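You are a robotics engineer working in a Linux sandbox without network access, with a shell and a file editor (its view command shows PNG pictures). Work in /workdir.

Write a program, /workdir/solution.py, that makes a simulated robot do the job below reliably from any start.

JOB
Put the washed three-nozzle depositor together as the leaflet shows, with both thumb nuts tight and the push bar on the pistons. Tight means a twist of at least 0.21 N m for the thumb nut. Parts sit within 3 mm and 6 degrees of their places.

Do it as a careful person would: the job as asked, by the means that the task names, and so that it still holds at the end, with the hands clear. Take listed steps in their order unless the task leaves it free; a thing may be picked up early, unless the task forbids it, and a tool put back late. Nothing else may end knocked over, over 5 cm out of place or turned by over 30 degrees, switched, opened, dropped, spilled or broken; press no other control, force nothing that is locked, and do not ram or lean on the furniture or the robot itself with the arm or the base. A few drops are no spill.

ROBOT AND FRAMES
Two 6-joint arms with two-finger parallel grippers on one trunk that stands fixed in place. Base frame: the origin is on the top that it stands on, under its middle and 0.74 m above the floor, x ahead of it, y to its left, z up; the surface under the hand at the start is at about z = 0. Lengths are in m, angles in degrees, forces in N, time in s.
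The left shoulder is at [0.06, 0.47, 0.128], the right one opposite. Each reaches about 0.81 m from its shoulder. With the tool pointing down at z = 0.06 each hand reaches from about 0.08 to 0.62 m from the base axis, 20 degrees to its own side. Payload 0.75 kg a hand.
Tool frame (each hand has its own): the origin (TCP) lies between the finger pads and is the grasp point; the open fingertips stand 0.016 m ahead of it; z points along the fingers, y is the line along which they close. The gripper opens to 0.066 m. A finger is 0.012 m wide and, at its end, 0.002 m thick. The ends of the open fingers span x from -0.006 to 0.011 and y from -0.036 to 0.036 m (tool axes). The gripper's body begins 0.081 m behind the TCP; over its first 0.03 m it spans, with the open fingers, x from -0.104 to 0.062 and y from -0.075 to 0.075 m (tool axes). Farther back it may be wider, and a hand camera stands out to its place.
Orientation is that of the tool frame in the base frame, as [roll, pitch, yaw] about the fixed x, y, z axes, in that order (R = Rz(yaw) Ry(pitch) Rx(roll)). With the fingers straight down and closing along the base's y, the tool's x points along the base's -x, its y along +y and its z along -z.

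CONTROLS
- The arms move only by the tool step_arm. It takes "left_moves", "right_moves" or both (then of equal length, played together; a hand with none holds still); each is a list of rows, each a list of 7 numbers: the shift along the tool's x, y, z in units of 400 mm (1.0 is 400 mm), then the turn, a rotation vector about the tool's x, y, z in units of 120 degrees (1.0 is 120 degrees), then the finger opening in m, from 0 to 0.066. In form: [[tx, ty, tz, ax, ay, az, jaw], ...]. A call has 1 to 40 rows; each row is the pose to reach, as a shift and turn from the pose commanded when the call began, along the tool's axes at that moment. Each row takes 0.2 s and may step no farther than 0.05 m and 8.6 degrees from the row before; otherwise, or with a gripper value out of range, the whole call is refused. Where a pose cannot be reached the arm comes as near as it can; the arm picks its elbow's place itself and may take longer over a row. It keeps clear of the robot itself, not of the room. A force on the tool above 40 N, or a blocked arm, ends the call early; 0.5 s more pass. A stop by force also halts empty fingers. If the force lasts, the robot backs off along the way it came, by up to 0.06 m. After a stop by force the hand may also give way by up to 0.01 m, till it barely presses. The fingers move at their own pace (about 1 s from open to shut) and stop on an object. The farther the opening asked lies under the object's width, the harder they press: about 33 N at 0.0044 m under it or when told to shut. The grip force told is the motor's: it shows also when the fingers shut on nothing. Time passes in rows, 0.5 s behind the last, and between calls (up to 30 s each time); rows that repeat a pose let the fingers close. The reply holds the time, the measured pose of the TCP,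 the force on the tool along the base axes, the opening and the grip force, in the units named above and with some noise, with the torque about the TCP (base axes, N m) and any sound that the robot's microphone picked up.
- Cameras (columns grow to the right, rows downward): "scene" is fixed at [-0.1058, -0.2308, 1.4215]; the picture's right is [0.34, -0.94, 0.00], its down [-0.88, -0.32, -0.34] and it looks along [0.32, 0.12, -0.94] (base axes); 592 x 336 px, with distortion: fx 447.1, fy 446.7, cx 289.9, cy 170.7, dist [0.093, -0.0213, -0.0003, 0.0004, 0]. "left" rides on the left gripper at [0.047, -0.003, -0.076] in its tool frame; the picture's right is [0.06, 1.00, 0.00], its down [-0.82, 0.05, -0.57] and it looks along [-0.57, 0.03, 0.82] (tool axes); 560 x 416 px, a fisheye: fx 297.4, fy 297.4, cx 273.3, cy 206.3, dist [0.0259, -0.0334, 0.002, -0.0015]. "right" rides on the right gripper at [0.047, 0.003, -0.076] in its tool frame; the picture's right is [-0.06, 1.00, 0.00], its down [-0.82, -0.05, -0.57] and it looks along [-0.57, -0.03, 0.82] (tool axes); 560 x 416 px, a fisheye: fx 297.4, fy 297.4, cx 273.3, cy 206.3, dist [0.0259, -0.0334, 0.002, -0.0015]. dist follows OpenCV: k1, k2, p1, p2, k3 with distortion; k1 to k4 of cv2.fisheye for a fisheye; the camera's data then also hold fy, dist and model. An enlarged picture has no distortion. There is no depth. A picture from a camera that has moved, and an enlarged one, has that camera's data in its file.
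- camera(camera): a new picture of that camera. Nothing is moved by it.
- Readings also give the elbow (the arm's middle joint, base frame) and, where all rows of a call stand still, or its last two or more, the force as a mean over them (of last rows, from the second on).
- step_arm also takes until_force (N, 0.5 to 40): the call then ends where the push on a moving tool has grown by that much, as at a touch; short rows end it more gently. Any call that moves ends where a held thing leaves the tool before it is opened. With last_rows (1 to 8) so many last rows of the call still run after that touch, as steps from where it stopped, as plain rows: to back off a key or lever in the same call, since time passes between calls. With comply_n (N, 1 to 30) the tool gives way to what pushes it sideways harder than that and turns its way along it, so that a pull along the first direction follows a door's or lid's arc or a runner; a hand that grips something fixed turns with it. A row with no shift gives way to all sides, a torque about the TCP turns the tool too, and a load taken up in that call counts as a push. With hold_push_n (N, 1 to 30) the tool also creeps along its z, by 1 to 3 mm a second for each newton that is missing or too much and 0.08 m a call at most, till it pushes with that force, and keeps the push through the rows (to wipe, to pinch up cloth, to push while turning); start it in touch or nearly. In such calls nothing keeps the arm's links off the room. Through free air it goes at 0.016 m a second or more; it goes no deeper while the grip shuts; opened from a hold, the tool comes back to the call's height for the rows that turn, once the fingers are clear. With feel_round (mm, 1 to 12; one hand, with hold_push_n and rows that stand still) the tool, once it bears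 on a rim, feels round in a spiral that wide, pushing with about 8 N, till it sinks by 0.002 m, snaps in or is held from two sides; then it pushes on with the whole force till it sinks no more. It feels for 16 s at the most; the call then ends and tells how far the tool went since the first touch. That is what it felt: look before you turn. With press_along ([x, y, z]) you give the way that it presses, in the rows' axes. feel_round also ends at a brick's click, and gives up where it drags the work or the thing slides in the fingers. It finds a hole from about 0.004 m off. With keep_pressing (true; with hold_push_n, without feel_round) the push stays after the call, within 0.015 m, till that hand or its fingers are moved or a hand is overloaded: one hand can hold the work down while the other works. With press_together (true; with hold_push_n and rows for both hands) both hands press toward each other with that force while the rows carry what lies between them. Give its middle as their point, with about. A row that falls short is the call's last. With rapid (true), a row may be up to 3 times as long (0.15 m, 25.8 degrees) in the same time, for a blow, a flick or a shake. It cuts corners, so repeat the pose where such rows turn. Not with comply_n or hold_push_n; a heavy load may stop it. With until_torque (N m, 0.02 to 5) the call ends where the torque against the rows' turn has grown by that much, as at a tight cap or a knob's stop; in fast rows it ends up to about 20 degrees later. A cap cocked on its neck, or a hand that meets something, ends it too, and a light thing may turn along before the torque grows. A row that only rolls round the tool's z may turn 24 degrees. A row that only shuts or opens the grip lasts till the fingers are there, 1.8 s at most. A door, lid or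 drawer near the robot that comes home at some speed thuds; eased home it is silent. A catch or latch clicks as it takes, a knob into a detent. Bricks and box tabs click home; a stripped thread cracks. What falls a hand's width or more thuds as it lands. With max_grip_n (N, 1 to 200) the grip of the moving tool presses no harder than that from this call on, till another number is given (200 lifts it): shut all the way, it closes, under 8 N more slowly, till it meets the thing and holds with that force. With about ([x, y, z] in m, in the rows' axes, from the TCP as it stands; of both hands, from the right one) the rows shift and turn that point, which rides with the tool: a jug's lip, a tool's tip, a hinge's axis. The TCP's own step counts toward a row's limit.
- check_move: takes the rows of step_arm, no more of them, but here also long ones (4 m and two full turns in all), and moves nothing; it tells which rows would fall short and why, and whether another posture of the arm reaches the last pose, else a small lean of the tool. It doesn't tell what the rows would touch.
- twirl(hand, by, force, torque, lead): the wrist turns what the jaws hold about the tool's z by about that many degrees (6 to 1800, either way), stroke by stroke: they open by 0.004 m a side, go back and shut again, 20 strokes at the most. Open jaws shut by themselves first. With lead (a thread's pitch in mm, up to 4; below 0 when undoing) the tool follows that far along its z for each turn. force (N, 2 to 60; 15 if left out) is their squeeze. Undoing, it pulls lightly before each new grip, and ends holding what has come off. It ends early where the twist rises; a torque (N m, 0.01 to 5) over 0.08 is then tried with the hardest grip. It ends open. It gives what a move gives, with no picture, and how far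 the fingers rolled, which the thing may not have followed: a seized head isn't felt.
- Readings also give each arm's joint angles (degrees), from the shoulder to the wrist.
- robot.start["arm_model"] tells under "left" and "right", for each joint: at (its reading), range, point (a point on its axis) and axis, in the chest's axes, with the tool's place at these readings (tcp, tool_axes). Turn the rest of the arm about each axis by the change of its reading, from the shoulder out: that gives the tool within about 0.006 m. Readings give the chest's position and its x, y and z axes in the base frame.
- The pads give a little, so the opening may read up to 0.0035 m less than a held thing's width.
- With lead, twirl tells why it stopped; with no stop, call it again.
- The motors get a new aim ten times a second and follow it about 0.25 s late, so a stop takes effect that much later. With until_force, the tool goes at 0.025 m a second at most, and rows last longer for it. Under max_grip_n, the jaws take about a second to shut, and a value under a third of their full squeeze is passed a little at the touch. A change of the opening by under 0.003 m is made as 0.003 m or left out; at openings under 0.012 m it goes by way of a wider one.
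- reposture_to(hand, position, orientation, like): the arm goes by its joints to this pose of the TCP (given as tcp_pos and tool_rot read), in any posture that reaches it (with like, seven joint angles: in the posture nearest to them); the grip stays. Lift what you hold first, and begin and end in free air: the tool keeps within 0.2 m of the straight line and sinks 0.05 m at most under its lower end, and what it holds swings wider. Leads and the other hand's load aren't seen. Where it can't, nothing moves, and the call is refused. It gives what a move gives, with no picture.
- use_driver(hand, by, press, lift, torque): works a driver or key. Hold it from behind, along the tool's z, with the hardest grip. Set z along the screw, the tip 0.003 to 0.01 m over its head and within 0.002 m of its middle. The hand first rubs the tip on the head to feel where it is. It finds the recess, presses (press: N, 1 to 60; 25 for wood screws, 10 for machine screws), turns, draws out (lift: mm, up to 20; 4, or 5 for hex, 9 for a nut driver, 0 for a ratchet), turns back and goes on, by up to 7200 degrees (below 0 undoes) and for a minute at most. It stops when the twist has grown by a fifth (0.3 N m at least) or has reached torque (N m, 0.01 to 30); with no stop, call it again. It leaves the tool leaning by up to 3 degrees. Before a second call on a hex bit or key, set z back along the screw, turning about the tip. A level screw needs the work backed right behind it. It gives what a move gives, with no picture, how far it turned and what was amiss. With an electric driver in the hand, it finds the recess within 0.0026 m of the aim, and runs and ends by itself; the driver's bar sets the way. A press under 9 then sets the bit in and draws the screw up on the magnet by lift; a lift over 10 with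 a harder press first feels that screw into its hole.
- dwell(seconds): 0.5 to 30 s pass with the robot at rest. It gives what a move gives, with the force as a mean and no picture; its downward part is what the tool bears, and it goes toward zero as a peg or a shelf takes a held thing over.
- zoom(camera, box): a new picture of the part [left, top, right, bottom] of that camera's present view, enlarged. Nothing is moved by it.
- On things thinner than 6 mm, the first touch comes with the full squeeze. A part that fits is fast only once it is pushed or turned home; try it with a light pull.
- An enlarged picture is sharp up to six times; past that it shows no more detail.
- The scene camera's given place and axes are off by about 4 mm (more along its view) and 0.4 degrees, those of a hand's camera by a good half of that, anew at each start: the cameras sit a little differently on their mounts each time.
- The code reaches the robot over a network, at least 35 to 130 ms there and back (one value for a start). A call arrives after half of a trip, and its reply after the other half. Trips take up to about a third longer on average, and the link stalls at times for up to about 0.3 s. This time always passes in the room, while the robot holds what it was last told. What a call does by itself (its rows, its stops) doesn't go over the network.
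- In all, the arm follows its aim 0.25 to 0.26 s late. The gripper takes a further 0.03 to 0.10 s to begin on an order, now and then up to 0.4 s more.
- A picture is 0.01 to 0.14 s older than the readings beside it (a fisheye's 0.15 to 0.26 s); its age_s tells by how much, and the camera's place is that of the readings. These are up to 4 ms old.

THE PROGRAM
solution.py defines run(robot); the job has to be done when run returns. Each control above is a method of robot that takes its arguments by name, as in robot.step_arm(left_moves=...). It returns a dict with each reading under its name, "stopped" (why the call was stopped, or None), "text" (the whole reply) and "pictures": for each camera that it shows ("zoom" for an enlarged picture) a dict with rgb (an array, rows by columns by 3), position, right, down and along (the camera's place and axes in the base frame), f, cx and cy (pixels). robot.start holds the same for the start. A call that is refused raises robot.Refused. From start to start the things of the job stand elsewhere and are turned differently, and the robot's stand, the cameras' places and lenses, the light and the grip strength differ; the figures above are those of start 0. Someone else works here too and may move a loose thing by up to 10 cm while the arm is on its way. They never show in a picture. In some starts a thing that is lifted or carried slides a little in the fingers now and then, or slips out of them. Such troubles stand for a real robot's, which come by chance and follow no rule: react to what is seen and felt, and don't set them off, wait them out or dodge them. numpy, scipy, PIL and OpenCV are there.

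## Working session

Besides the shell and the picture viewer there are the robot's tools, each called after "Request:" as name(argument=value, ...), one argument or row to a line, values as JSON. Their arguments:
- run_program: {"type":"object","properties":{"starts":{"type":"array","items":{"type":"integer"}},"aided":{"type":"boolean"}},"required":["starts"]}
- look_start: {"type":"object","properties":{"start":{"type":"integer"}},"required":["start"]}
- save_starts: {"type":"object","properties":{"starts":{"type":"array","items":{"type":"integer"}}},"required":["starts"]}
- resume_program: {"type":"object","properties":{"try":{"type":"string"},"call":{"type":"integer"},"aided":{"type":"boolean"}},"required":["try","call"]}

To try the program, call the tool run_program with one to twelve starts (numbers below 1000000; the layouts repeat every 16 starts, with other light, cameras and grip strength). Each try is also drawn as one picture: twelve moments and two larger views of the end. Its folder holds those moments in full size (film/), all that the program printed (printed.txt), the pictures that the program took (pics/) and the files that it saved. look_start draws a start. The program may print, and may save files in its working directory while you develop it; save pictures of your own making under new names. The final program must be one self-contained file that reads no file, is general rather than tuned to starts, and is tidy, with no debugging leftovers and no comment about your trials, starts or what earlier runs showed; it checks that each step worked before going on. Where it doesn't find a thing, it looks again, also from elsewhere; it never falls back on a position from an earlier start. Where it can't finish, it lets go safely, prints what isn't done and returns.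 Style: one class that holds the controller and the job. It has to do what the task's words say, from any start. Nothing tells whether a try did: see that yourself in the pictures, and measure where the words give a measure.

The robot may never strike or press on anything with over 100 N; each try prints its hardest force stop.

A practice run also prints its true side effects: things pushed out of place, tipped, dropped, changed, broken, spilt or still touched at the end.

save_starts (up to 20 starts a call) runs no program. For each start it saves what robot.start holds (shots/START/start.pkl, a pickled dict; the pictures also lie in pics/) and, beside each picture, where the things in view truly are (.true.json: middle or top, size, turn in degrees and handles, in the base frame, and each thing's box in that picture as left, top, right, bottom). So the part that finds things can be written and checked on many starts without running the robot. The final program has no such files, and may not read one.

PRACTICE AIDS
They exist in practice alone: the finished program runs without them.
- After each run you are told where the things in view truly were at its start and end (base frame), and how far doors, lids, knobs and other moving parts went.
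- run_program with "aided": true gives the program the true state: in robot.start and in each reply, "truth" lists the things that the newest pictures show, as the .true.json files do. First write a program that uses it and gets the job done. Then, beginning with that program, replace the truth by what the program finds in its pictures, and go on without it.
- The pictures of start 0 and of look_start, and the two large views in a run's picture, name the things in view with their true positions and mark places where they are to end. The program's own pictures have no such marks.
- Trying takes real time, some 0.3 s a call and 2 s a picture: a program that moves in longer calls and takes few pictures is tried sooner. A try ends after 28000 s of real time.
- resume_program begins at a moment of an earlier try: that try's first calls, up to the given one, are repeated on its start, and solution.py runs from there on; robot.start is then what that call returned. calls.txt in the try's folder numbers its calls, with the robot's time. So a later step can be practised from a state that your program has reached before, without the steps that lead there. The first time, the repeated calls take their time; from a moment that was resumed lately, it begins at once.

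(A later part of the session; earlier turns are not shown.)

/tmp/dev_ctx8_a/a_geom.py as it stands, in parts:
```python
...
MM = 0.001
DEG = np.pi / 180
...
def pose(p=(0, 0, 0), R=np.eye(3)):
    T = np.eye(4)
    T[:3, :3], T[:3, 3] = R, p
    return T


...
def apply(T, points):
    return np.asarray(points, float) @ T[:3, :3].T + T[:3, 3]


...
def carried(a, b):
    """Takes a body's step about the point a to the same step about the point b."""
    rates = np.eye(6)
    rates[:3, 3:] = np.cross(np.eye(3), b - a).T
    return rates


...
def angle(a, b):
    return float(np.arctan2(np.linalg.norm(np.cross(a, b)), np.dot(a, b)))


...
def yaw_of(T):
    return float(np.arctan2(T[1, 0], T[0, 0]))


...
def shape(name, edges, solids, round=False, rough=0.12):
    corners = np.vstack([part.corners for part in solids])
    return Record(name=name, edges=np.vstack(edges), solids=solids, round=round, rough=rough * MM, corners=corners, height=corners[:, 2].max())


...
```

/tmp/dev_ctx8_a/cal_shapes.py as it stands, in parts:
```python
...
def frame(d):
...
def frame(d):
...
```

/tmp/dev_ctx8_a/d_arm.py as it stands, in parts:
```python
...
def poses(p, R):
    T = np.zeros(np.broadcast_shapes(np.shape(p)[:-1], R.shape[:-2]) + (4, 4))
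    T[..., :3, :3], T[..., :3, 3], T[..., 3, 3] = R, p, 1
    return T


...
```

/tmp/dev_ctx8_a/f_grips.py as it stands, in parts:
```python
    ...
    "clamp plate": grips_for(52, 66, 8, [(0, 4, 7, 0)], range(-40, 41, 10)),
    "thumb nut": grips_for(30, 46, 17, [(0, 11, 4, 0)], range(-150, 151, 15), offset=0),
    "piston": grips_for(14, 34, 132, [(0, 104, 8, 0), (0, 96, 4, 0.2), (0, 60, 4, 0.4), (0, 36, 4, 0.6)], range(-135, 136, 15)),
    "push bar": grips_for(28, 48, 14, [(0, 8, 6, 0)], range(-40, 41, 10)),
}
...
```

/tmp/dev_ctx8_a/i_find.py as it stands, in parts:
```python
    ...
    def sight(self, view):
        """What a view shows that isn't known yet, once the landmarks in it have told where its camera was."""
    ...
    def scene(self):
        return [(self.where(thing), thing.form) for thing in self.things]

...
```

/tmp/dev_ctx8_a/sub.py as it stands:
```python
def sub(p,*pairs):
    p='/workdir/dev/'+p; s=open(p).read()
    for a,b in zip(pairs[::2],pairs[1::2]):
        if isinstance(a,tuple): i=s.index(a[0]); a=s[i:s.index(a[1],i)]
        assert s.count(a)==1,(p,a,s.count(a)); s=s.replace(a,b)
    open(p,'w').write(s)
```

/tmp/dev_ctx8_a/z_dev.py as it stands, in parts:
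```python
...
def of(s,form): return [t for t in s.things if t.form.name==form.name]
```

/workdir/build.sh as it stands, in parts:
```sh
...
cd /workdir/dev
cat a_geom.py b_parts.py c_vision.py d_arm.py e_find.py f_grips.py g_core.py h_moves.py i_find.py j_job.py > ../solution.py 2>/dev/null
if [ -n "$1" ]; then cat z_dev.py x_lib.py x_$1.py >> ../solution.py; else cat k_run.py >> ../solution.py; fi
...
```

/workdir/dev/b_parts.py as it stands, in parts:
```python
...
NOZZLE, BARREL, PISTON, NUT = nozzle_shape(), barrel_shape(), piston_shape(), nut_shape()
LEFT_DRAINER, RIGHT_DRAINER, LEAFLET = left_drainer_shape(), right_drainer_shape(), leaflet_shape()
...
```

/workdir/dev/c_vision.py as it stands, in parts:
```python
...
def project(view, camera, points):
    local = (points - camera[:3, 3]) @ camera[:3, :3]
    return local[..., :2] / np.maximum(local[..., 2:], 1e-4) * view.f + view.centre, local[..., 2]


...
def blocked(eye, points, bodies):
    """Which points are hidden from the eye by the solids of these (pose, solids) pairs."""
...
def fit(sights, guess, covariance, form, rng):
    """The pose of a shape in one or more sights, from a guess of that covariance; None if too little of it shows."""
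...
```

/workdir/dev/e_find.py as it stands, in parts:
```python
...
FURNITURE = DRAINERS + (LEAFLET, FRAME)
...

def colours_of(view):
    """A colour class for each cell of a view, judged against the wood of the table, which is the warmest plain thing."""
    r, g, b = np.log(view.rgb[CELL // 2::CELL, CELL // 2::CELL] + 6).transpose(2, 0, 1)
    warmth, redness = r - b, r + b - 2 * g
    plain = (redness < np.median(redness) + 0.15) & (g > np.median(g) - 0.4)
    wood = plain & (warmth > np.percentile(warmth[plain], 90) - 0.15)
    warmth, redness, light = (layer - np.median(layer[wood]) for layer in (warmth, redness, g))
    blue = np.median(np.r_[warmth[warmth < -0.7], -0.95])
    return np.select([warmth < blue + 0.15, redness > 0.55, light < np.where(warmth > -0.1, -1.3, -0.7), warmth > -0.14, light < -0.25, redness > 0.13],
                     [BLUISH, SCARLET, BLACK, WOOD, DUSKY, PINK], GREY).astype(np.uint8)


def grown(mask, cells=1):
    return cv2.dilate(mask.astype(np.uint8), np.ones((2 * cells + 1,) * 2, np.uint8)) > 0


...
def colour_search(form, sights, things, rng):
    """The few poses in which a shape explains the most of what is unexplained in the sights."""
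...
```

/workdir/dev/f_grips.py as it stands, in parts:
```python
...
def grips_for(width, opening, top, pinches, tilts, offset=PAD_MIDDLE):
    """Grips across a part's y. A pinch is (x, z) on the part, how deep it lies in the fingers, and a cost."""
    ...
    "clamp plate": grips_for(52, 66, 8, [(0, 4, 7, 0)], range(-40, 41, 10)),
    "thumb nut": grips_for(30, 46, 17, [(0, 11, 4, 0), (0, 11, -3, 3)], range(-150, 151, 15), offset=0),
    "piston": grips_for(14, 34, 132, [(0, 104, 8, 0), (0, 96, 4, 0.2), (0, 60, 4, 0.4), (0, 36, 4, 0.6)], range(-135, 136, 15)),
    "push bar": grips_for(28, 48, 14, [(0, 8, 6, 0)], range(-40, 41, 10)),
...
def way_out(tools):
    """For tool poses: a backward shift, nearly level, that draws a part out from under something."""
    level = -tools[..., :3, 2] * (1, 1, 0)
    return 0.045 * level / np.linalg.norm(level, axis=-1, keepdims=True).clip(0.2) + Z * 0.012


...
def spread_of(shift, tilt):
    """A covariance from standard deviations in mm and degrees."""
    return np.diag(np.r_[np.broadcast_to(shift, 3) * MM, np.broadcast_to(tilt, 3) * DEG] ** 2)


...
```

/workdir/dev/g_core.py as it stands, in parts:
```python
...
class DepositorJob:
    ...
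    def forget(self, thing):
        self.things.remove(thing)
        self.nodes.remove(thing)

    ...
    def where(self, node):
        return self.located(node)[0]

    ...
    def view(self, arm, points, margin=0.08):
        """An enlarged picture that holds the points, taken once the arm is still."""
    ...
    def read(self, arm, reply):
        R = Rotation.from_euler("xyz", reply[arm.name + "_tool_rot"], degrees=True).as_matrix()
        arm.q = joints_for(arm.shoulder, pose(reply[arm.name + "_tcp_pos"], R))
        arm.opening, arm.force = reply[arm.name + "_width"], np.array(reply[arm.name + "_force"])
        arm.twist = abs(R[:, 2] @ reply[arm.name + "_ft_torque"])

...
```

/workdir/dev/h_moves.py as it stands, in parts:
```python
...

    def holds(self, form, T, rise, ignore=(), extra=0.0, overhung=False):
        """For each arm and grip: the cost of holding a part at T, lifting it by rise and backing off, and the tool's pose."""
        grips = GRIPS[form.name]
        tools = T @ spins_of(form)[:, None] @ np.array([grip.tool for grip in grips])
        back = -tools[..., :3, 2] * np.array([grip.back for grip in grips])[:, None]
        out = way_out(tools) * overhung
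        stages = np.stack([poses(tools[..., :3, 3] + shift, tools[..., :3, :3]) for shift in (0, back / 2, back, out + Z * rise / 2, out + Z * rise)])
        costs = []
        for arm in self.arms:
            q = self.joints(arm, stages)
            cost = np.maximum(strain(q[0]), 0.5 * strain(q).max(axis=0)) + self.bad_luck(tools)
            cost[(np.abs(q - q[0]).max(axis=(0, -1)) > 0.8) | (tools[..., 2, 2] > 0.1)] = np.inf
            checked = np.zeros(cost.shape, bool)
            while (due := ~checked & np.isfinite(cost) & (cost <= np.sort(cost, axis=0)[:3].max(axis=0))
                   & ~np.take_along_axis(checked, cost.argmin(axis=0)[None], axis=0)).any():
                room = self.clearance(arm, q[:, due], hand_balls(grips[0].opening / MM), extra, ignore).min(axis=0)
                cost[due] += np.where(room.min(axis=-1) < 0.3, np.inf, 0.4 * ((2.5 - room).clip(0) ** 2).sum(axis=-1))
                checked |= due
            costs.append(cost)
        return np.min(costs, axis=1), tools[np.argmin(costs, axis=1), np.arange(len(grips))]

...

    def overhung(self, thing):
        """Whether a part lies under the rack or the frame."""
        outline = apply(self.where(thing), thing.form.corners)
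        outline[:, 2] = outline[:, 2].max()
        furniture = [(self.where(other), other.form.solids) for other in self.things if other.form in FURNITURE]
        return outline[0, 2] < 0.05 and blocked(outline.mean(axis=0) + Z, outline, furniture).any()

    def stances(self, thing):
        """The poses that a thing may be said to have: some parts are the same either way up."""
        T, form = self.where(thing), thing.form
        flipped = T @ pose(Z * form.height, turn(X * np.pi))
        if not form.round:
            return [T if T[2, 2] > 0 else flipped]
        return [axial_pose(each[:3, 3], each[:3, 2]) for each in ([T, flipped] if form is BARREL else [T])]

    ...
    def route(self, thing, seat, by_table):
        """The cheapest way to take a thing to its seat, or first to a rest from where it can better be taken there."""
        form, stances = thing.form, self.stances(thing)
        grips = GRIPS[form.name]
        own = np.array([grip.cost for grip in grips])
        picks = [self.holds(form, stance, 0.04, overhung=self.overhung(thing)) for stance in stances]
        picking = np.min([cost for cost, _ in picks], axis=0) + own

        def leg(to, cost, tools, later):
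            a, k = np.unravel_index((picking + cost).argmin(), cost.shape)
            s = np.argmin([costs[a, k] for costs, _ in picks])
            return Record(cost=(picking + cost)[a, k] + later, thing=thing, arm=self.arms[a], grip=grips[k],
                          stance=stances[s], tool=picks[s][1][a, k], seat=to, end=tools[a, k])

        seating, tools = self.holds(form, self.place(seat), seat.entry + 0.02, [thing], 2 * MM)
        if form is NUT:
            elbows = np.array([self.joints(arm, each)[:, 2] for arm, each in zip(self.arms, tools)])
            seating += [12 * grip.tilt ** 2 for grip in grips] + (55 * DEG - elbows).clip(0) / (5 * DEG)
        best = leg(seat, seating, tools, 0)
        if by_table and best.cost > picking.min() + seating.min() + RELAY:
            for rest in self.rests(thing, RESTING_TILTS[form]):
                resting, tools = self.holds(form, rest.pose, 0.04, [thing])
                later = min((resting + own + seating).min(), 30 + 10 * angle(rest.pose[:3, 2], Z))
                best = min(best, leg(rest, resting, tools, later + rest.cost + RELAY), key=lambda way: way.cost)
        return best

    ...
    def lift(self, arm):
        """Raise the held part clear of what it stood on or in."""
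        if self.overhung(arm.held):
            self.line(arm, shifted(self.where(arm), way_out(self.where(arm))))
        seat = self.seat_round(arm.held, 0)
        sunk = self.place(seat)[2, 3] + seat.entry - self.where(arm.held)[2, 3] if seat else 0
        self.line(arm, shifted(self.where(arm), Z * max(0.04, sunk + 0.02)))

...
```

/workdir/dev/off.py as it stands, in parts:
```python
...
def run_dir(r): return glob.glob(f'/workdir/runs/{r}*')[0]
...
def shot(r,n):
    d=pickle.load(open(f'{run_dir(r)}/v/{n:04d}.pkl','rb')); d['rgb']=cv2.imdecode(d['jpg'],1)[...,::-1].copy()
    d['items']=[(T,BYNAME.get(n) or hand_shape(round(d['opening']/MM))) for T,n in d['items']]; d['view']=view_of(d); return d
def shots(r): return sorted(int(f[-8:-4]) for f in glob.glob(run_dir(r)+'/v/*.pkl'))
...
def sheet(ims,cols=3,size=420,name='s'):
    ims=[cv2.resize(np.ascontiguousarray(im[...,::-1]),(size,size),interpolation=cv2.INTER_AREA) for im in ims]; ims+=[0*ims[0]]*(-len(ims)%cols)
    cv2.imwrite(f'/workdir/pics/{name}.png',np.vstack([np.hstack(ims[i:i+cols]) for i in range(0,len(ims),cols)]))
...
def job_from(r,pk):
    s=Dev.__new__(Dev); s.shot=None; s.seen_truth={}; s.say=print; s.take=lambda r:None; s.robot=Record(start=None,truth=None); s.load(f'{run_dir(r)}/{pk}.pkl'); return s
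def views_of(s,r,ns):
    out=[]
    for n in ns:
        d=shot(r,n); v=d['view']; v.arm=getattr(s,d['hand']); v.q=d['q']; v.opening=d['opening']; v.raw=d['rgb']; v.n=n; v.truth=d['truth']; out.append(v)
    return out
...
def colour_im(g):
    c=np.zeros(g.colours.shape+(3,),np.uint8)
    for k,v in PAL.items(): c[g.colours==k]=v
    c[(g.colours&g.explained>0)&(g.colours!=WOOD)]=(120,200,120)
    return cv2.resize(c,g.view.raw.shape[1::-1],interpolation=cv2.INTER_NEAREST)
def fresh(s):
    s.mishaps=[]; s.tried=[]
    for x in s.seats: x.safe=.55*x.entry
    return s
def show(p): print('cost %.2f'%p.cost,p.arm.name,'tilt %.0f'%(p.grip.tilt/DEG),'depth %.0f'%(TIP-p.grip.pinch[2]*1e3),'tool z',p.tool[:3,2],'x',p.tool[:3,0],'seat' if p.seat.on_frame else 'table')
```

```bash
cd /workdir && cat dev/sub.py && sed -n 20,50p dev/c_vision.py && cat > /tmp/e.py <<'EOF'
exec(open('/workdir/dev/sub.py').read())
sub('h_moves.py',
'''ignore=(), extra=0.0, overhung=False):''','''ignore=(), extra=0.0):''',
'''        out = way_out(tools) * overhung
''','''        out, trapped = np.zeros(3), False
        if self.overhung(form, T):
            out = way_out(tools)
            trapped = self.overhung(form, poses(T[:3, 3] + out * (1, 1, 0), T[:3, :3]))
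''',
'''| (tools[..., 2, 2] > 0.1)] = np.inf''','''| (tools[..., 2, 2] > 0.1) | trapped] = np.inf''',
('''    def overhung(self, thing):''','''    def stances('''),
'''    def overhung(self, form, T):
        """For poses T: whether a part there lies under the rack or the frame."""
        outline = form.corners @ np.swapaxes(T[..., :3, :3], -1, -2) + T[..., None, :3, 3]
        outline[..., 2] = top = outline[..., 2].max()
        furniture = [(self.where(other), other.form.solids) for other in self.things if other.form in FURNITURE]
        return (top < 0.05) & blocked(Z * 100, outline.reshape(-1, 3), furniture).reshape(outline.shape[:-1]).any(axis=-1)

''',
'''self.holds(form, stance, 0.04, overhung=self.overhung(thing))''','''self.holds(form, stance, 0.04)''',
'''if self.overhung(arm.held):''','''if self.overhung(arm.held.form, self.where(arm.held)):''')
sub('f_grips.py',
'''    "thumb nut": grips_for(30, 46, 17, [(0, 11, 4, 0), (0, 11, -3, 3)], range(-150, 151, 15), offset=0),
''','''    "thumb nut": grips_for(30, 46, 17, [(0, 11, 4, 0)], range(-150, 151, 15), offset=0)
    + grips_for(29, 44, 17, [(0, 11, -2, 3), (0, 9, -2, 4), (0, 8, -6, 8)], (15, 30, 45, 52, 58, 63), offset=0),
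''','0.045 * level','0.05 * level')
EOF
python3 /tmp/e.py && ./build.sh all && cat > /tmp/t3.py <<'EOF'
exec(open('/workdir/dev/off.py').read())
for r,p in (('032_start33','sb360'),('032_start47','sb474')):
  s=fresh(job_from(r,p)); t=[t for t in of(s,NUT) if not t.parent][0]; seat=[x for x in s.seats if x.form is NUT and not x.thing][0]; D=s.where(of(s,LEFT_DRAINER)[0]); print(D[:3,3],yaw_of(D)/DEG)
  for o in of(s,NUT):
    if o is not t and not o.parent: s.forget(o)
  for x in (-30,60):
   for off in (-26,-18,-10,-5,0,5,10,18):
    t.pose=pose(apply(D,np.array([x,-12+off,8])*MM)); print(x,off,end=' '); show(s.route(t,seat,True))
EOF
python3 /tmp/t3.py
```

```text
def sub(p,*pairs):
    p='/workdir/dev/'+p; s=open(p).read()
    for a,b in zip(pairs[::2],pairs[1::2]):
        if isinstance(a,tuple): i=s.index(a[0]); a=s[i:s.index(a[1],i)]
        assert s.count(a)==1,(p,a,s.count(a)); s=s.replace(a,b)
    open(p,'w').write(s)
def rays(view, camera, pixels):
    pixels = np.asarray(pixels, float)
    return unit(np.concatenate([(pixels - view.centre) / view.f, np.ones_like(pixels[..., :1])], -1)) @ camera[:3, :3].T


def blocked(eye, points, bodies):
    """Which points are hidden from the eye by the solids of these (pose, solids) pairs."""
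    hidden = np.zeros(len(points), bool)
    for T, solids in bodies:
        start = (eye - T[:3, 3]) @ T[:3, :3]
        span = (points - eye) @ T[:3, :3]
        length = np.linalg.norm(span, axis=1)
        way = span / length[:, None]
        for part in solids:
            to_centre = part.centre - start
            near = np.flatnonzero(~hidden & (to_centre @ to_centre - (way @ to_centre).clip(0) ** 2 < part.radius ** 2))
            if not len(near):
                continue
            rate = way[near] @ part.planes[:, :3].T
            rate[np.abs(rate) < 1e-9] = 1e-9
            at = -(part.planes[:, :3] @ start + part.planes[:, 3] + 0.3 * MM) / rate
            enter = np.where(rate < 0, at, 0).max(axis=1)
            leave = np.minimum(np.where(rate > 0, at, 9).min(axis=1), length[near] - 2 * MM)
            hit = enter < leave
            for x, y, radius in part.holes:
                hit &= np.maximum(*(np.linalg.norm(start[:2] + way[near, :2] * t[:, None] - (x, y), axis=1)
                                    for t in (enter, leave))) > radius + 0.3 * MM
            hidden[near[hit]] = True
    return hidden


[ 0.34  0.29 -0.  ] -87.14863058519403
-30 -26 cost inf left tilt -150 depth 4 tool z [0.5  0.   0.87] x [ 0.87  0.   -0.5 ] seat
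-30 -18 cost inf left tilt -150 depth 4 tool z [0.5  0.   0.87] x [ 0.87  0.   -0.5 ] seat
-30 -10 cost inf left tilt -150 depth 4 tool z [0.5  0.   0.87] x [ 0.87  0.   -0.5 ] seat
-30 -5 cost inf left tilt -150 depth 4 tool z [0.5  0.   0.87] x [ 0.87  0.   -0.5 ] seat
-30 0 cost 0.81 left tilt 0 depth 4 tool z [ 0.  0. -1.] x [0. 1. 0.] seat
-30 5 cost inf left tilt -150 depth 4 tool z [0.5  0.   0.87] x [ 0.87  0.   -0.5 ] seat
-30 10 cost inf left tilt -150 depth 4 tool z [0.5  0.   0.87] x [ 0.87  0.   -0.5 ] seat
-30 18 cost inf left tilt -150 depth 4 tool z [0.5  0.   0.87] x [ 0.87  0.   -0.5 ] seat
60 -26 cost 3.62 left tilt -30 depth 4 tool z [ 0.5   0.   -0.87] x [-0.87  0.   -0.5 ] table
60 -18 cost inf left tilt -150 depth 4 tool z [0.5  0.   0.87] x [ 0.87  0.   -0.5 ] seat
60 -10 cost inf left tilt -150 depth 4 tool z [0.5  0.   0.87] x [ 0.87  0.   -0.5 ] seat
60 -5 cost inf left tilt -150 depth 4 tool z [0.5  0.   0.87] x [ 0.87  0.   -0.5 ] seat
60 0 cost 0.80 left tilt 0 depth 4 tool z [ 0.  0. -1.] x [0. 1. 0.] seat
60 5 cost inf left tilt -150 depth 4 tool z [0.5  0.   0.87] x [ 0.87  0.   -0.5 ] seat
60 10 cost inf left tilt -150 depth 4 tool z [0.5  0.   0.87] x [ 0.87  0.   -0.5 ] seat
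60 18 cost inf left tilt -150 depth 4 tool z [0.5  0.   0.87] x [ 0.87  0.   -0.5 ] seatTraceback (most recent call last):
  File "/tmp/t3.py", line 3, in <module>
    s=fresh(job_from(r,p)); t=[t for t in of(s,NUT) if not t.parent][0]; seat=[x for x in s.seats if x.form is NUT and not x.thing][0]; D=s.where(of(s,LEFT_DRAINER)[0]); print(D[:3,3],yaw_of(D)/DEG)
                              ~~~~~~~~~~~~~~~~~~~~~~~~~~~~~~~~~~~~~~^^^
IndexError: list index out of range
```

```bash
cd /workdir && cat dev/offd.py; cat > /tmp/t4.py <<'EOF'
exec(open('/workdir/dev/off.py').read())
r='032_start47'; s=fresh(job_from(r,'sb474')); print(sorted(glob.glob(run_dir(r)+'/sb*')))
P=np.array([.327,.247,.008]); ims=[]
for n in [n for n in shots(r) if n>=380][:140]:
    d=shot(r,n); pts=NUT.corners+P
    bodies=[(T,f.solids) for T,f in d['items'] if f is not NUT]
    uv=project(d['view'],d['cam'],pts)[0]; vis=(~blocked(d['cam'][:3,3],pts,bodies))&(uv>0).all(1)&(uv<560).all(1)
    if vis.mean()>.15:
        print(n,d['hand'],round(vis.mean(),2),end='; '); c=uv.mean(0).astype(int).clip(50,510); ims.append(d['rgb'][c[1]-50:c[1]+50,c[0]-50:c[0]+50])
sheet(ims[:18],6,200)
EOF
python3 /tmp/t4.py
```

```text
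# exec this: survey dataset helpers
exec(open('/workdir/dev/off.py').read())
def load(st,cls=None):
    r=f'02[89]_start{st}'; s=(cls or DepositorJob)(Record(start=pickle.load(open(run_dir(r)+'/start.pkl','rb'))))
    views=[]; truth={}
    for n in shots(r):
        d=shot(r,n); v=d['view']; v.arm=getattr(s,d['hand']); v.q=d['q']; v.opening=d['opening']; v.raw=d['rgb']; v.n=n; views.append(v)
        for t in d['truth']: truth[(t['name'],tuple(np.round(t['centre'],2)))]=t
    return s,views,list(truth.values())
def draw(s,v,items=None,color=(0,255,0)):
    items=items or [(s.where(t),t.form) for t in s.things]
    return overlay(dict(rgb=v.raw,view=v,cam=v.camera),items,color)
['/workdir/runs/032_start47/sb1010.pkl', '/workdir/runs/032_start47/sb386.pkl', '/workdir/runs/032_start47/sb474.pkl', '/workdir/runs/032_start47/sb563.pkl', '/workdir/runs/032_start47/sb64.pkl', '/workdir/runs/032_start47/sb652.pkl', '/workdir/runs/032_start47/sb741.pkl', '/workdir/runs/032_start47/sb832.pkl', '/workdir/runs/032_start47/sb921.pkl']
390 left 0.42; 396 left 0.42; 400 left 0.31; 403 left 0.19; 412 left 0.47; 415 left 0.36; 438 right 0.17; 441 right 0.16; 448 left 0.34; 451 left 0.25; 454 left 0.44; 478 right 0.48; 485 left 0.7; 489 left 0.61; 492 left 0.64; 495 left 0.45; 498 left 0.42; 501 left 0.77; 504 left 0.81; 528 left 0.25; 540 left 0.34; 543 left 0.31; 568 left 0.33; 571 left 0.39; 574 left 0.45; 578 left 0.52; 581 left 0.45; 587 left 0.31; 590 left 0.25; 593 left 0.45; 619 right 0.19; 623 left 0.36; 626 left 0.44; 629 left 0.78; 632 left 0.81; 656 right 0.56; 660 left 0.72; 667 left 0.62; 670 left 0.2; 679 left 0.33; 682 left 0.31; 706 left 0.52; 709 left 0.45; 715 left 0.31; 718 left 0.25; 721 left 0.44; 746 left 0.47; 749 left 0.39; 752 left 0.47; 764 left 0.38; 767 left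 0.44; 770 left 0.78; 773 left 0.81; 797 left 0.59; 800 left 0.2; 809 left 0.38; 812 left 0.31; 840 left 0.72; 843 left 0.61; 
```

View /workdir/pics/s.png

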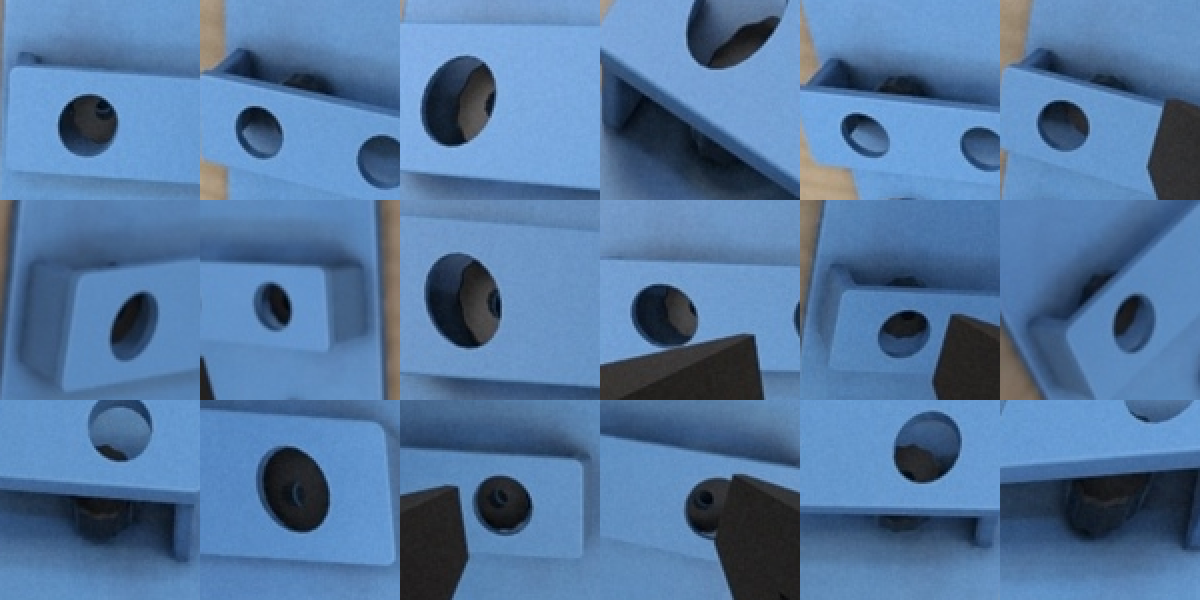

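```bash
cd /workdir && sed -n 51,205p dev/c_vision.py && cat > /tmp/t4.py <<'EOF'
exec(open('/workdir/dev/off.py').read())
def dbg(r,pk,lo,hi,form,P):
    s=fresh(job_from(r,pk)); views=views_of(s,r,[n for n in shots(r) if lo<=n<=hi]); sights=[s.sight(v) for v in views]; print(r,len(views),'views')
    for e in colour_search(form,sights,s.scene(),s.rng):
        slack=spread_of(3,10) if e.free else spread_of((3,3,.5),(.2,.2,4)); o=carried(apply(e.pose,Z*form.height/2),e.pose[:3,3]); f=fit(e.sights[:5],e.pose,o@slack@o.T,form,s.rng)
        print('  ','FREE' if e.free else 'flat',(e.pose[:3,3]*1e3).round(),'tilt %.0f off %.0f area %.0f fill %.2f n%d'%(angle(e.pose[:3,2],Z)/DEG,np.linalg.norm(e.pose[:3,3]-P)*1e3,e.area,e.fill,len(e.sights)),f and 'sup %.2f cnt %d off %.0f'%(f.support,f.count,np.linalg.norm(f.pose[:3,3]-P)*1e3))
    return s,views,sights
if __name__=='__main__':
  P=np.array([.327,.247,.008])
  dbg('032_start47','sb474',388,400,NUT,P)
  s,views,sights=dbg('032_start47','sb474',388,474,NUT,P)
  sheet([im for g in sights if g.view.n in (390,396,403) for im in (g.view.raw,colour_im(g))],4,300)
EOF
python3 /tmp/t4.py
```

```text
def visible_edges(view, camera, T, edges, bodies, pitch=5.0, most=420):
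    """The rows of an edge table that show in the view, thinned out, and a weight for each."""
    sight = unit((camera[:3, 3] - T[:3, 3]) @ T[:3, :3] - edges[:, :3])
    f1, f2 = (sight * edges[:, 6:9]).sum(axis=1), (sight * edges[:, 9:12]).sum(axis=1)
    shows = edges[:, 16].astype(int)
    index = np.flatnonzero((f1 * f2 < 0) & (shows & OUTLINE > 0) | (np.minimum(f1, f2) > 0.1) & (shows & CREASE > 0))
    points = apply(T, edges[index, :3])
    at, depth = project(view, camera, points)
    keep = (depth > 0.01) & (at > 3).all(axis=1) & (at < view.size - 4).all(axis=1)
    keep[keep] = ~blocked(camera[:3, 3], points[keep], bodies)
    index, at = index[keep], at[keep]
    length = np.linalg.norm(project(view, camera, apply(T, edges[index, :3] + edges[index, 3:6]))[0] - at, axis=1)
    share = np.minimum(length / max(pitch, length.sum() / most), 1)
    index = index[np.diff(np.floor(np.cumsum(share) + 0.5), prepend=0) > 0]
    return index


def edge_normals(view, camera, T, rows):
    """Places, pixels and outward normals in the picture of edge rows."""
    points = apply(T, rows[:, :3])
    at = project(view, camera, points)[0]
    along = unit(project(view, camera, points + 0.01 * rows[:, 3:6] @ T[:3, :3].T)[0] - at)
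    out = project(view, camera, points + 0.1 * MM * rows[:, 12:15] @ T[:3, :3].T)[0] - at
    normal = along[:, ::-1] * [1, -1]
    return points, at, normal * np.where((normal * out).sum(axis=1) < 0, -1, 1)[:, None]


def direction_fields(view, blur):
    """For the plain, red and blue inks, at half size: where edges run which way, as cosine and sine of twice the angle."""
    if 0 not in view.fields:
        gx, gy = (cv2.Sobel(view.rgb, cv2.CV_32F, *order, scale=1 / 8) for order in ((1, 0), (0, 1)))
        mean = np.full(3, 1 / 3, np.float32)
        products = [((gx * gx) @ mean, (gx * gy) @ mean, (gy * gy) @ mean)]
        products += [(x * x, x * y, y * y) for x, y in ((gx @ mix, gy @ mix) for mix in INKS[[RED, BLUE]])]
        view.fields[0] = [cv2.resize(np.dstack([xx - yy, 2 * xy]) / (xx + yy + 30)[..., None], None, fx=0.5, fy=0.5,
                                     interpolation=cv2.INTER_AREA) for xx, xy, yy in products]
    if blur not in view.fields:
        padded = [cv2.copyMakeBorder(cv2.GaussianBlur(layer, (0, 0), blur / 2), 1, 1, 1, 1, cv2.BORDER_CONSTANT, value=0)
                  for layer in view.fields[0]]
        view.fields[blur] = np.stack(padded) * np.float32(np.hypot(1, blur / 2))
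    return view.fields[blur]


def edge_agreement(view, pixels, normal, ink, blur):
    """How well edges of the picture lie at the pixels (..., n, 2) and across the normals."""
    fields = direction_fields(view, blur)
    rows, columns = fields.shape[1:3]
    u = np.clip(pixels[..., 0] * 0.5 + 1.25, 0, columns - 1).astype(np.int32)
    v = np.clip(pixels[..., 1] * 0.5 + 1.25, 0, rows - 1).astype(np.int32)
    found = fields.reshape(-1, 2).view(np.complex64)[:, 0].take((np.where(ink > BLUE, ANY, ink) * rows + v) * columns + u)
    nx, ny = normal[..., 0].astype(np.float32), normal[..., 1].astype(np.float32)
    return found.real * (nx * nx - ny * ny) + found.imag * (2 * nx * ny)


def edge_profiles(view, at, normal, ink, reach):
    """Strength of an edge of the right ink at each step along the normals, and its exact place where it peaks."""
    steps = np.arange(-reach - 2, reach + 3, dtype=np.float32)
    line = at[:, None] + normal[:, None] * steps[:, None]
    along = normal[:, None, ::-1] * [1, -1]
    colour = sum(cv2.remap(view.rgb, (line + k * along).astype(np.float32), None, cv2.INTER_LINEAR,
                           borderMode=cv2.BORDER_REPLICATE) for k in (-1.5, 0, 1.5)) / 3
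    change = (colour[:, 2:] - colour[:, :-2]) / 2
    strength = np.where((ink == ANY)[:, None], np.sqrt((change ** 2).mean(axis=2)),
                        -np.einsum("nsc,nc->ns", change, INKS[ink]))
    before, here, after = strength[:, :-2], strength[:, 1:-1], strength[:, 2:]
    peak = (here > before) & (here >= after) & (here > 1.2)
    place = steps[2:-2] + np.where(peak, 0.5 * (before - after) / np.minimum(before - 2 * here + after, -1e-6), 0)
    return np.where(peak, here ** 2 / (here ** 2 + 16), 0), place



def pixel_rates(view, camera, origin, points):
    """How the pixels of points move (n, 2, 6) with a step of the body that carries them."""
    local = (points - camera[:3, 3]) @ camera[:3, :3]
    slope = local[:, :2] / local[:, 2:]
    shift = (camera[:3, :2].T - slope[:, :, None] * camera[:3, 2]) * (view.f / local[:, 2, None, None])
    return np.concatenate([shift, np.cross((points - origin)[:, None], shift)], axis=2)


def root_of(covariance):
    values, vectors = np.linalg.eigh(covariance)
    return vectors * np.sqrt(values.clip(1e-14))


def searched(shown, T, root, rng):
    """The likeliest pose round T, as a step in units of the root of its covariance."""
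    layers, across = [], []
    for view, camera, rows in shown:
        points, at, normal = edge_normals(view, camera, T, rows)
        rates = (pixel_rates(view, camera, T[:3, 3], points) @ root).astype(np.float32)
        layers.append((view, at.astype(np.float32), rates.reshape(-1, 6).T, normal, rows[:, 15].astype(np.int32)))
        across.extend(np.einsum("na,nak->nk", normal, rates))
    stiffness = np.transpose(across) @ across / len(across)
    spread = np.sqrt(np.trace(stiffness))
    if spread < 1.2:
        return np.zeros(6)
    tries = rng.normal(size=(int(np.clip(spread * 150, 500, 5000)), 6)) * 1.2
    for blur in [blur for blur in (10, 10, 5, 5) if blur < 0.8 * spread] + [2.5, 2.5]:
        score = sum(edge_agreement(view, at + (tries.astype(np.float32) @ rates).reshape(len(tries), -1, 2), normal, ink, blur).sum(axis=1)
                    for view, at, rates, normal, ink in layers) / len(across) - 0.004 * (tries ** 2).sum(axis=1)
        best = tries[np.argsort(-score)[:int(6 * blur)]]
        scatter = root_of(np.linalg.inv(stiffness / (0.4 * blur) ** 2 + 4 * np.eye(6)))
        children = np.repeat(best, 24, axis=0)
        tries = np.vstack([best, children + rng.normal(size=children.shape) @ scatter.T])
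    return best[0]


def edge_misses(view, camera, rows, T, rough, reach, sigma):
    """For edge rows of a shape at T: how sure the nearest edge of the picture is, how far off, and how that steps."""
    points, at, normal = edge_normals(view, camera, T, rows)
    rough = rough * view.f / np.median(project(view, camera, points)[1])
    sigma = np.hypot(sigma, rough)
    strength, place = edge_profiles(view, at, normal, rows[:, 15].astype(int), reach + int(2 * rough))
    weights = strength * np.exp(-0.5 * (place / sigma) ** 2)
    rates = np.einsum("na,nak->nk", normal, pixel_rates(view, camera, T[:3, 3], points))
    return np.column_stack([weights.max(axis=1), place[np.arange(len(rows)), weights.argmax(axis=1)] / sigma, rates / sigma])


def fit(sights, guess, covariance, form, rng):
    """The pose of a shape in one or more sights, from a guess of that covariance; None if too little of it shows."""
    def edges_shown(T, most):
        picked = [visible_edges(each.view, each.camera, T, form.edges, each.bodies + [(T, form.solids)], most=most) for each in sights]
        return [(each.view, each.camera, form.edges[index]) for each, index in zip(sights, picked) if len(index) >= 10]

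    shown = edges_shown(guess, 140 / np.sqrt(len(sights)))
    if not shown:
        return None
    root = root_of(covariance)
    step = searched(shown, guess, root, rng)
    for reach, sigma, anew in ((6, 3.0, True), (4, 2.0, False), (3, 1.2, True), (3, 1.0, False), (3, 0.9, False)):
        T = nudged(guess, root @ step)
        shown = edges_shown(T, 400) if anew else shown
        if not shown:
            return None
        misses = np.vstack([edge_misses(*each, T, form.rough, reach, sigma) for each in shown])
        weight, miss, rates = misses[:, 0], misses[:, 1], misses[:, 2:]
        information, pull = (rates.T * weight / 2) @ rates, (rates.T * weight / 2) @ miss
        step = step + np.linalg.solve(root.T @ information @ root + np.eye(6), root.T @ pull - step)
    return Record(pose=nudged(guess, root @ step), seen_at=T, information=information, pull=pull, support=weight.mean(), count=len(weight))


def camera_pose(picture):
    u, _, vt = np.linalg.svd(np.column_stack([picture["right"], picture["down"], picture["along"]]))
    return pose(picture["position"], u @ vt)


def zoom_box(lens, middle, half):
    """A strip of a fisheye picture whose enlargement, a square as wide as the strip, is that window of slopes."""
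    ends = np.array([middle - (half, 0), middle + (half, 0)])
    radius = np.maximum(np.linalg.norm(ends, axis=1, keepdims=True), 1e-6)
    pixels = ends / radius * np.arctan(radius) * lens["f"] + (lens["cx"], lens["cy"])
    height, width = lens["rgb"].shape[:2]
    row = np.clip(pixels[:, 1].mean(), 12, height - 12)
    left = np.clip(pixels[0, 0], 0, width - 100)
    return [int(left), int(row - 12), int(np.clip(pixels[1, 0], left + 100, width)), int(row + 12)]
032_start47 4 views
   flat [329. 239.  13.] tilt 38 off 10 area 984 fill 0.28 n3 sup 0.13 cnt 52 off 18
   flat [330. 241.  13.] tilt 38 off 9 area 953 fill 0.30 n3 sup 0.12 cnt 50 off 19
   flat [329. 240.  13.] tilt 38 off 9 area 890 fill 0.24 n3 sup 0.14 cnt 45 off 15
   flat [332. 243.   8.] tilt 0 off 6 area 801 fill 0.21 n2 sup 0.12 cnt 15 off 10
   flat [336. 249.  13.] tilt 38 off 10 area 766 fill 0.24 n3 sup 0.18 cnt 34 off 14
   FREE [331. 239.  32.] tilt 134 off 26 area 1279 fill 0.45 n3 sup 0.25 cnt 88 off 34
   FREE [333. 238.  28.] tilt 138 off 22 area 1219 fill 0.44 n3 sup 0.39 cnt 72 off 21
   FREE [328. 241.  38.] tilt 139 off 30 area 1159 fill 0.38 n3 sup 0.35 cnt 74 off 31
   FREE [325. 239.  20.] tilt 64 off 15 area 1136 fill 0.40 n3 sup 0.22 cnt 63 off 21
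   FREE [334. 241.  24.] tilt 156 off 19 area 1132 fill 0.34 n3 sup 0.23 cnt 86 off 26
032_start47 27 views
   flat [325. 242.  13.] tilt 38 off 8 area 1889 fill 0.15 n6 sup 0.13 cnt 81 off 15
   flat [335. 244.  13.] tilt 38 off 10 area 1754 fill 0.14 n6 sup 0.18 cnt 104 off 17
   flat [331. 252.  13.] tilt 38 off 9 area 1395 fill 0.11 n6 sup 0.24 cnt 89 off 8
   flat [335. 250.  13.] tilt 38 off 10 area 1340 fill 0.10 n6 sup 0.21 cnt 114 off 12
   flat [329. 244.   8.] tilt 0 off 4 area 1091 fill 0.03 n6 sup 0.14 cnt 62 off 11
   FREE [331. 239.  31.] tilt 139 off 25 area 2755 fill 0.23 n6 sup 0.40 cnt 148 off 25
   FREE [333. 244.  35.] tilt 146 off 28 area 2627 fill 0.21 n6 sup 0.21 cnt 147 off 36
   FREE [328. 241.  36.] tilt 140 off 28 area 2588 fill 0.21 n6 sup 0.38 cnt 146 off 27
   FREE [329. 242.  41.] tilt 135 off 33 area 2583 fill 0.20 n6 sup 0.36 cnt 178 off 44
   FREE [325. 239.  19.] tilt 64 off 14 area 2393 fill 0.23 n6 sup 0.20 cnt 123 off 21
```

View /workdir/pics/s.png

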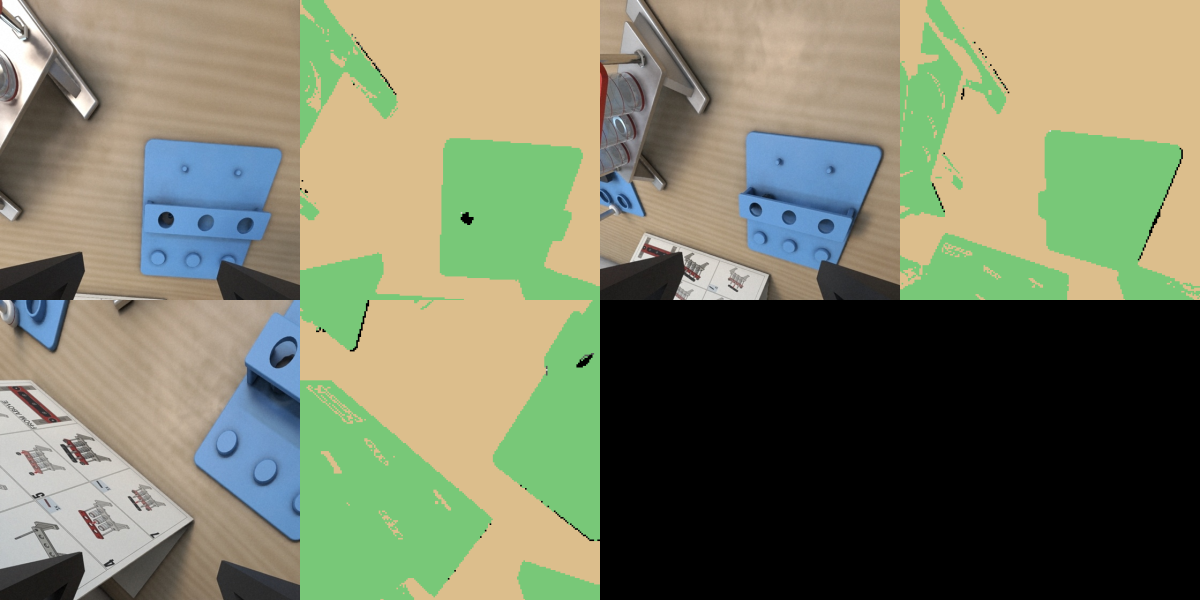

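```bash
cd /workdir && cat > /tmp/t5.py <<'EOF'
__name__='x'; exec(open('/tmp/t4.py').read())
P=np.array([.327,.247,.008])
src=open('/workdir/dev/e_find.py').read(); src=src[src.index('def colours_of'):src.index('def grown')]
for thr in (-1.1,-1.3):
  exec(src.replace('[warmth < blue + 0.15,','[(warmth < blue + 0.15) & (light > %f),'%thr)); print(thr)
  dbg('032_start47','sb474',388,400,NUT,P)
  s,views,sights=dbg('032_start47','sb474',478,562,NUT,P)
sheet([im for g in sights if g.view.n in (478,485,501,504) for im in (g.view.raw,colour_im(g))],4,300)
EOF
python3 /tmp/t5.py | grep -v FREE
```

```text
-1.1
032_start47 4 views
   flat [332. 229.  13.] tilt 38 off 19 area 1968 fill 0.59 n3 sup 0.16 cnt 24 off 23
   flat [333. 234.   8.] tilt 0 off 15 area 1858 fill 0.59 n3 sup 0.31 cnt 37 off 16
   flat [330. 228.  13.] tilt 38 off 20 area 1850 fill 0.57 n3 sup 0.12 cnt 26 off 23
   flat [326. 235.  13.] tilt 38 off 13 area 1795 fill 0.61 n3 sup 0.17 cnt 51 off 13
   flat [325. 236.  13.] tilt 38 off 12 area 1767 fill 0.58 n3 sup 0.19 cnt 46 off 16
032_start47 27 views
   flat [327. 248.   8.] tilt 0 off 1 area 5455 fill 0.53 n9 sup 0.32 cnt 123 off 1
   flat [329. 240.  13.] tilt 38 off 9 area 5032 fill 0.50 n8 sup 0.28 cnt 141 off 8
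   flat [328. 254.  13.] tilt 38 off 9 area 4936 fill 0.49 n8 sup 0.28 cnt 134 off 10
   flat [327. 243.  13.] tilt 38 off 7 area 4933 fill 0.52 n8 sup 0.26 cnt 147 off 8
   flat [324. 251.  13.] tilt 38 off 7 area 4777 fill 0.50 n9 sup 0.29 cnt 151 off 13
-1.3
032_start47 4 views
   flat [334. 228.  13.] tilt 38 off 21 area 1661 fill 0.48 n3 sup 0.23 cnt 24 off 23
   flat [331. 232.  13.] tilt 38 off 17 area 1644 fill 0.47 n3 sup 0.11 cnt 26 off 20
   flat [331. 235.   8.] tilt 0 off 13 area 1632 fill 0.47 n3 sup 0.33 cnt 38 off 16
   flat [328. 235.  13.] tilt 38 off 13 area 1594 fill 0.50 n3 sup 0.15 cnt 44 off 16
   flat [331. 239.  13.] tilt 38 off 10 area 1534 fill 0.48 n3 sup 0.20 cnt 54 off 5
032_start47 27 views
   flat [327. 247.   8.] tilt 0 off 0 area 4945 fill 0.45 n8 sup 0.31 cnt 127 off 1
   flat [328. 242.  13.] tilt 38 off 8 area 4613 fill 0.44 n7 sup 0.25 cnt 138 off 8
   flat [328. 252.  13.] tilt 38 off 8 area 4510 fill 0.41 n8 sup 0.29 cnt 138 off 10
   flat [332. 248.  13.] tilt 38 off 7 area 4292 fill 0.38 n7 sup 0.24 cnt 129 off 8
   flat [324. 251.  13.] tilt 38 off 7 area 4232 fill 0.43 n8 sup 0.21 cnt 136 off 15
```

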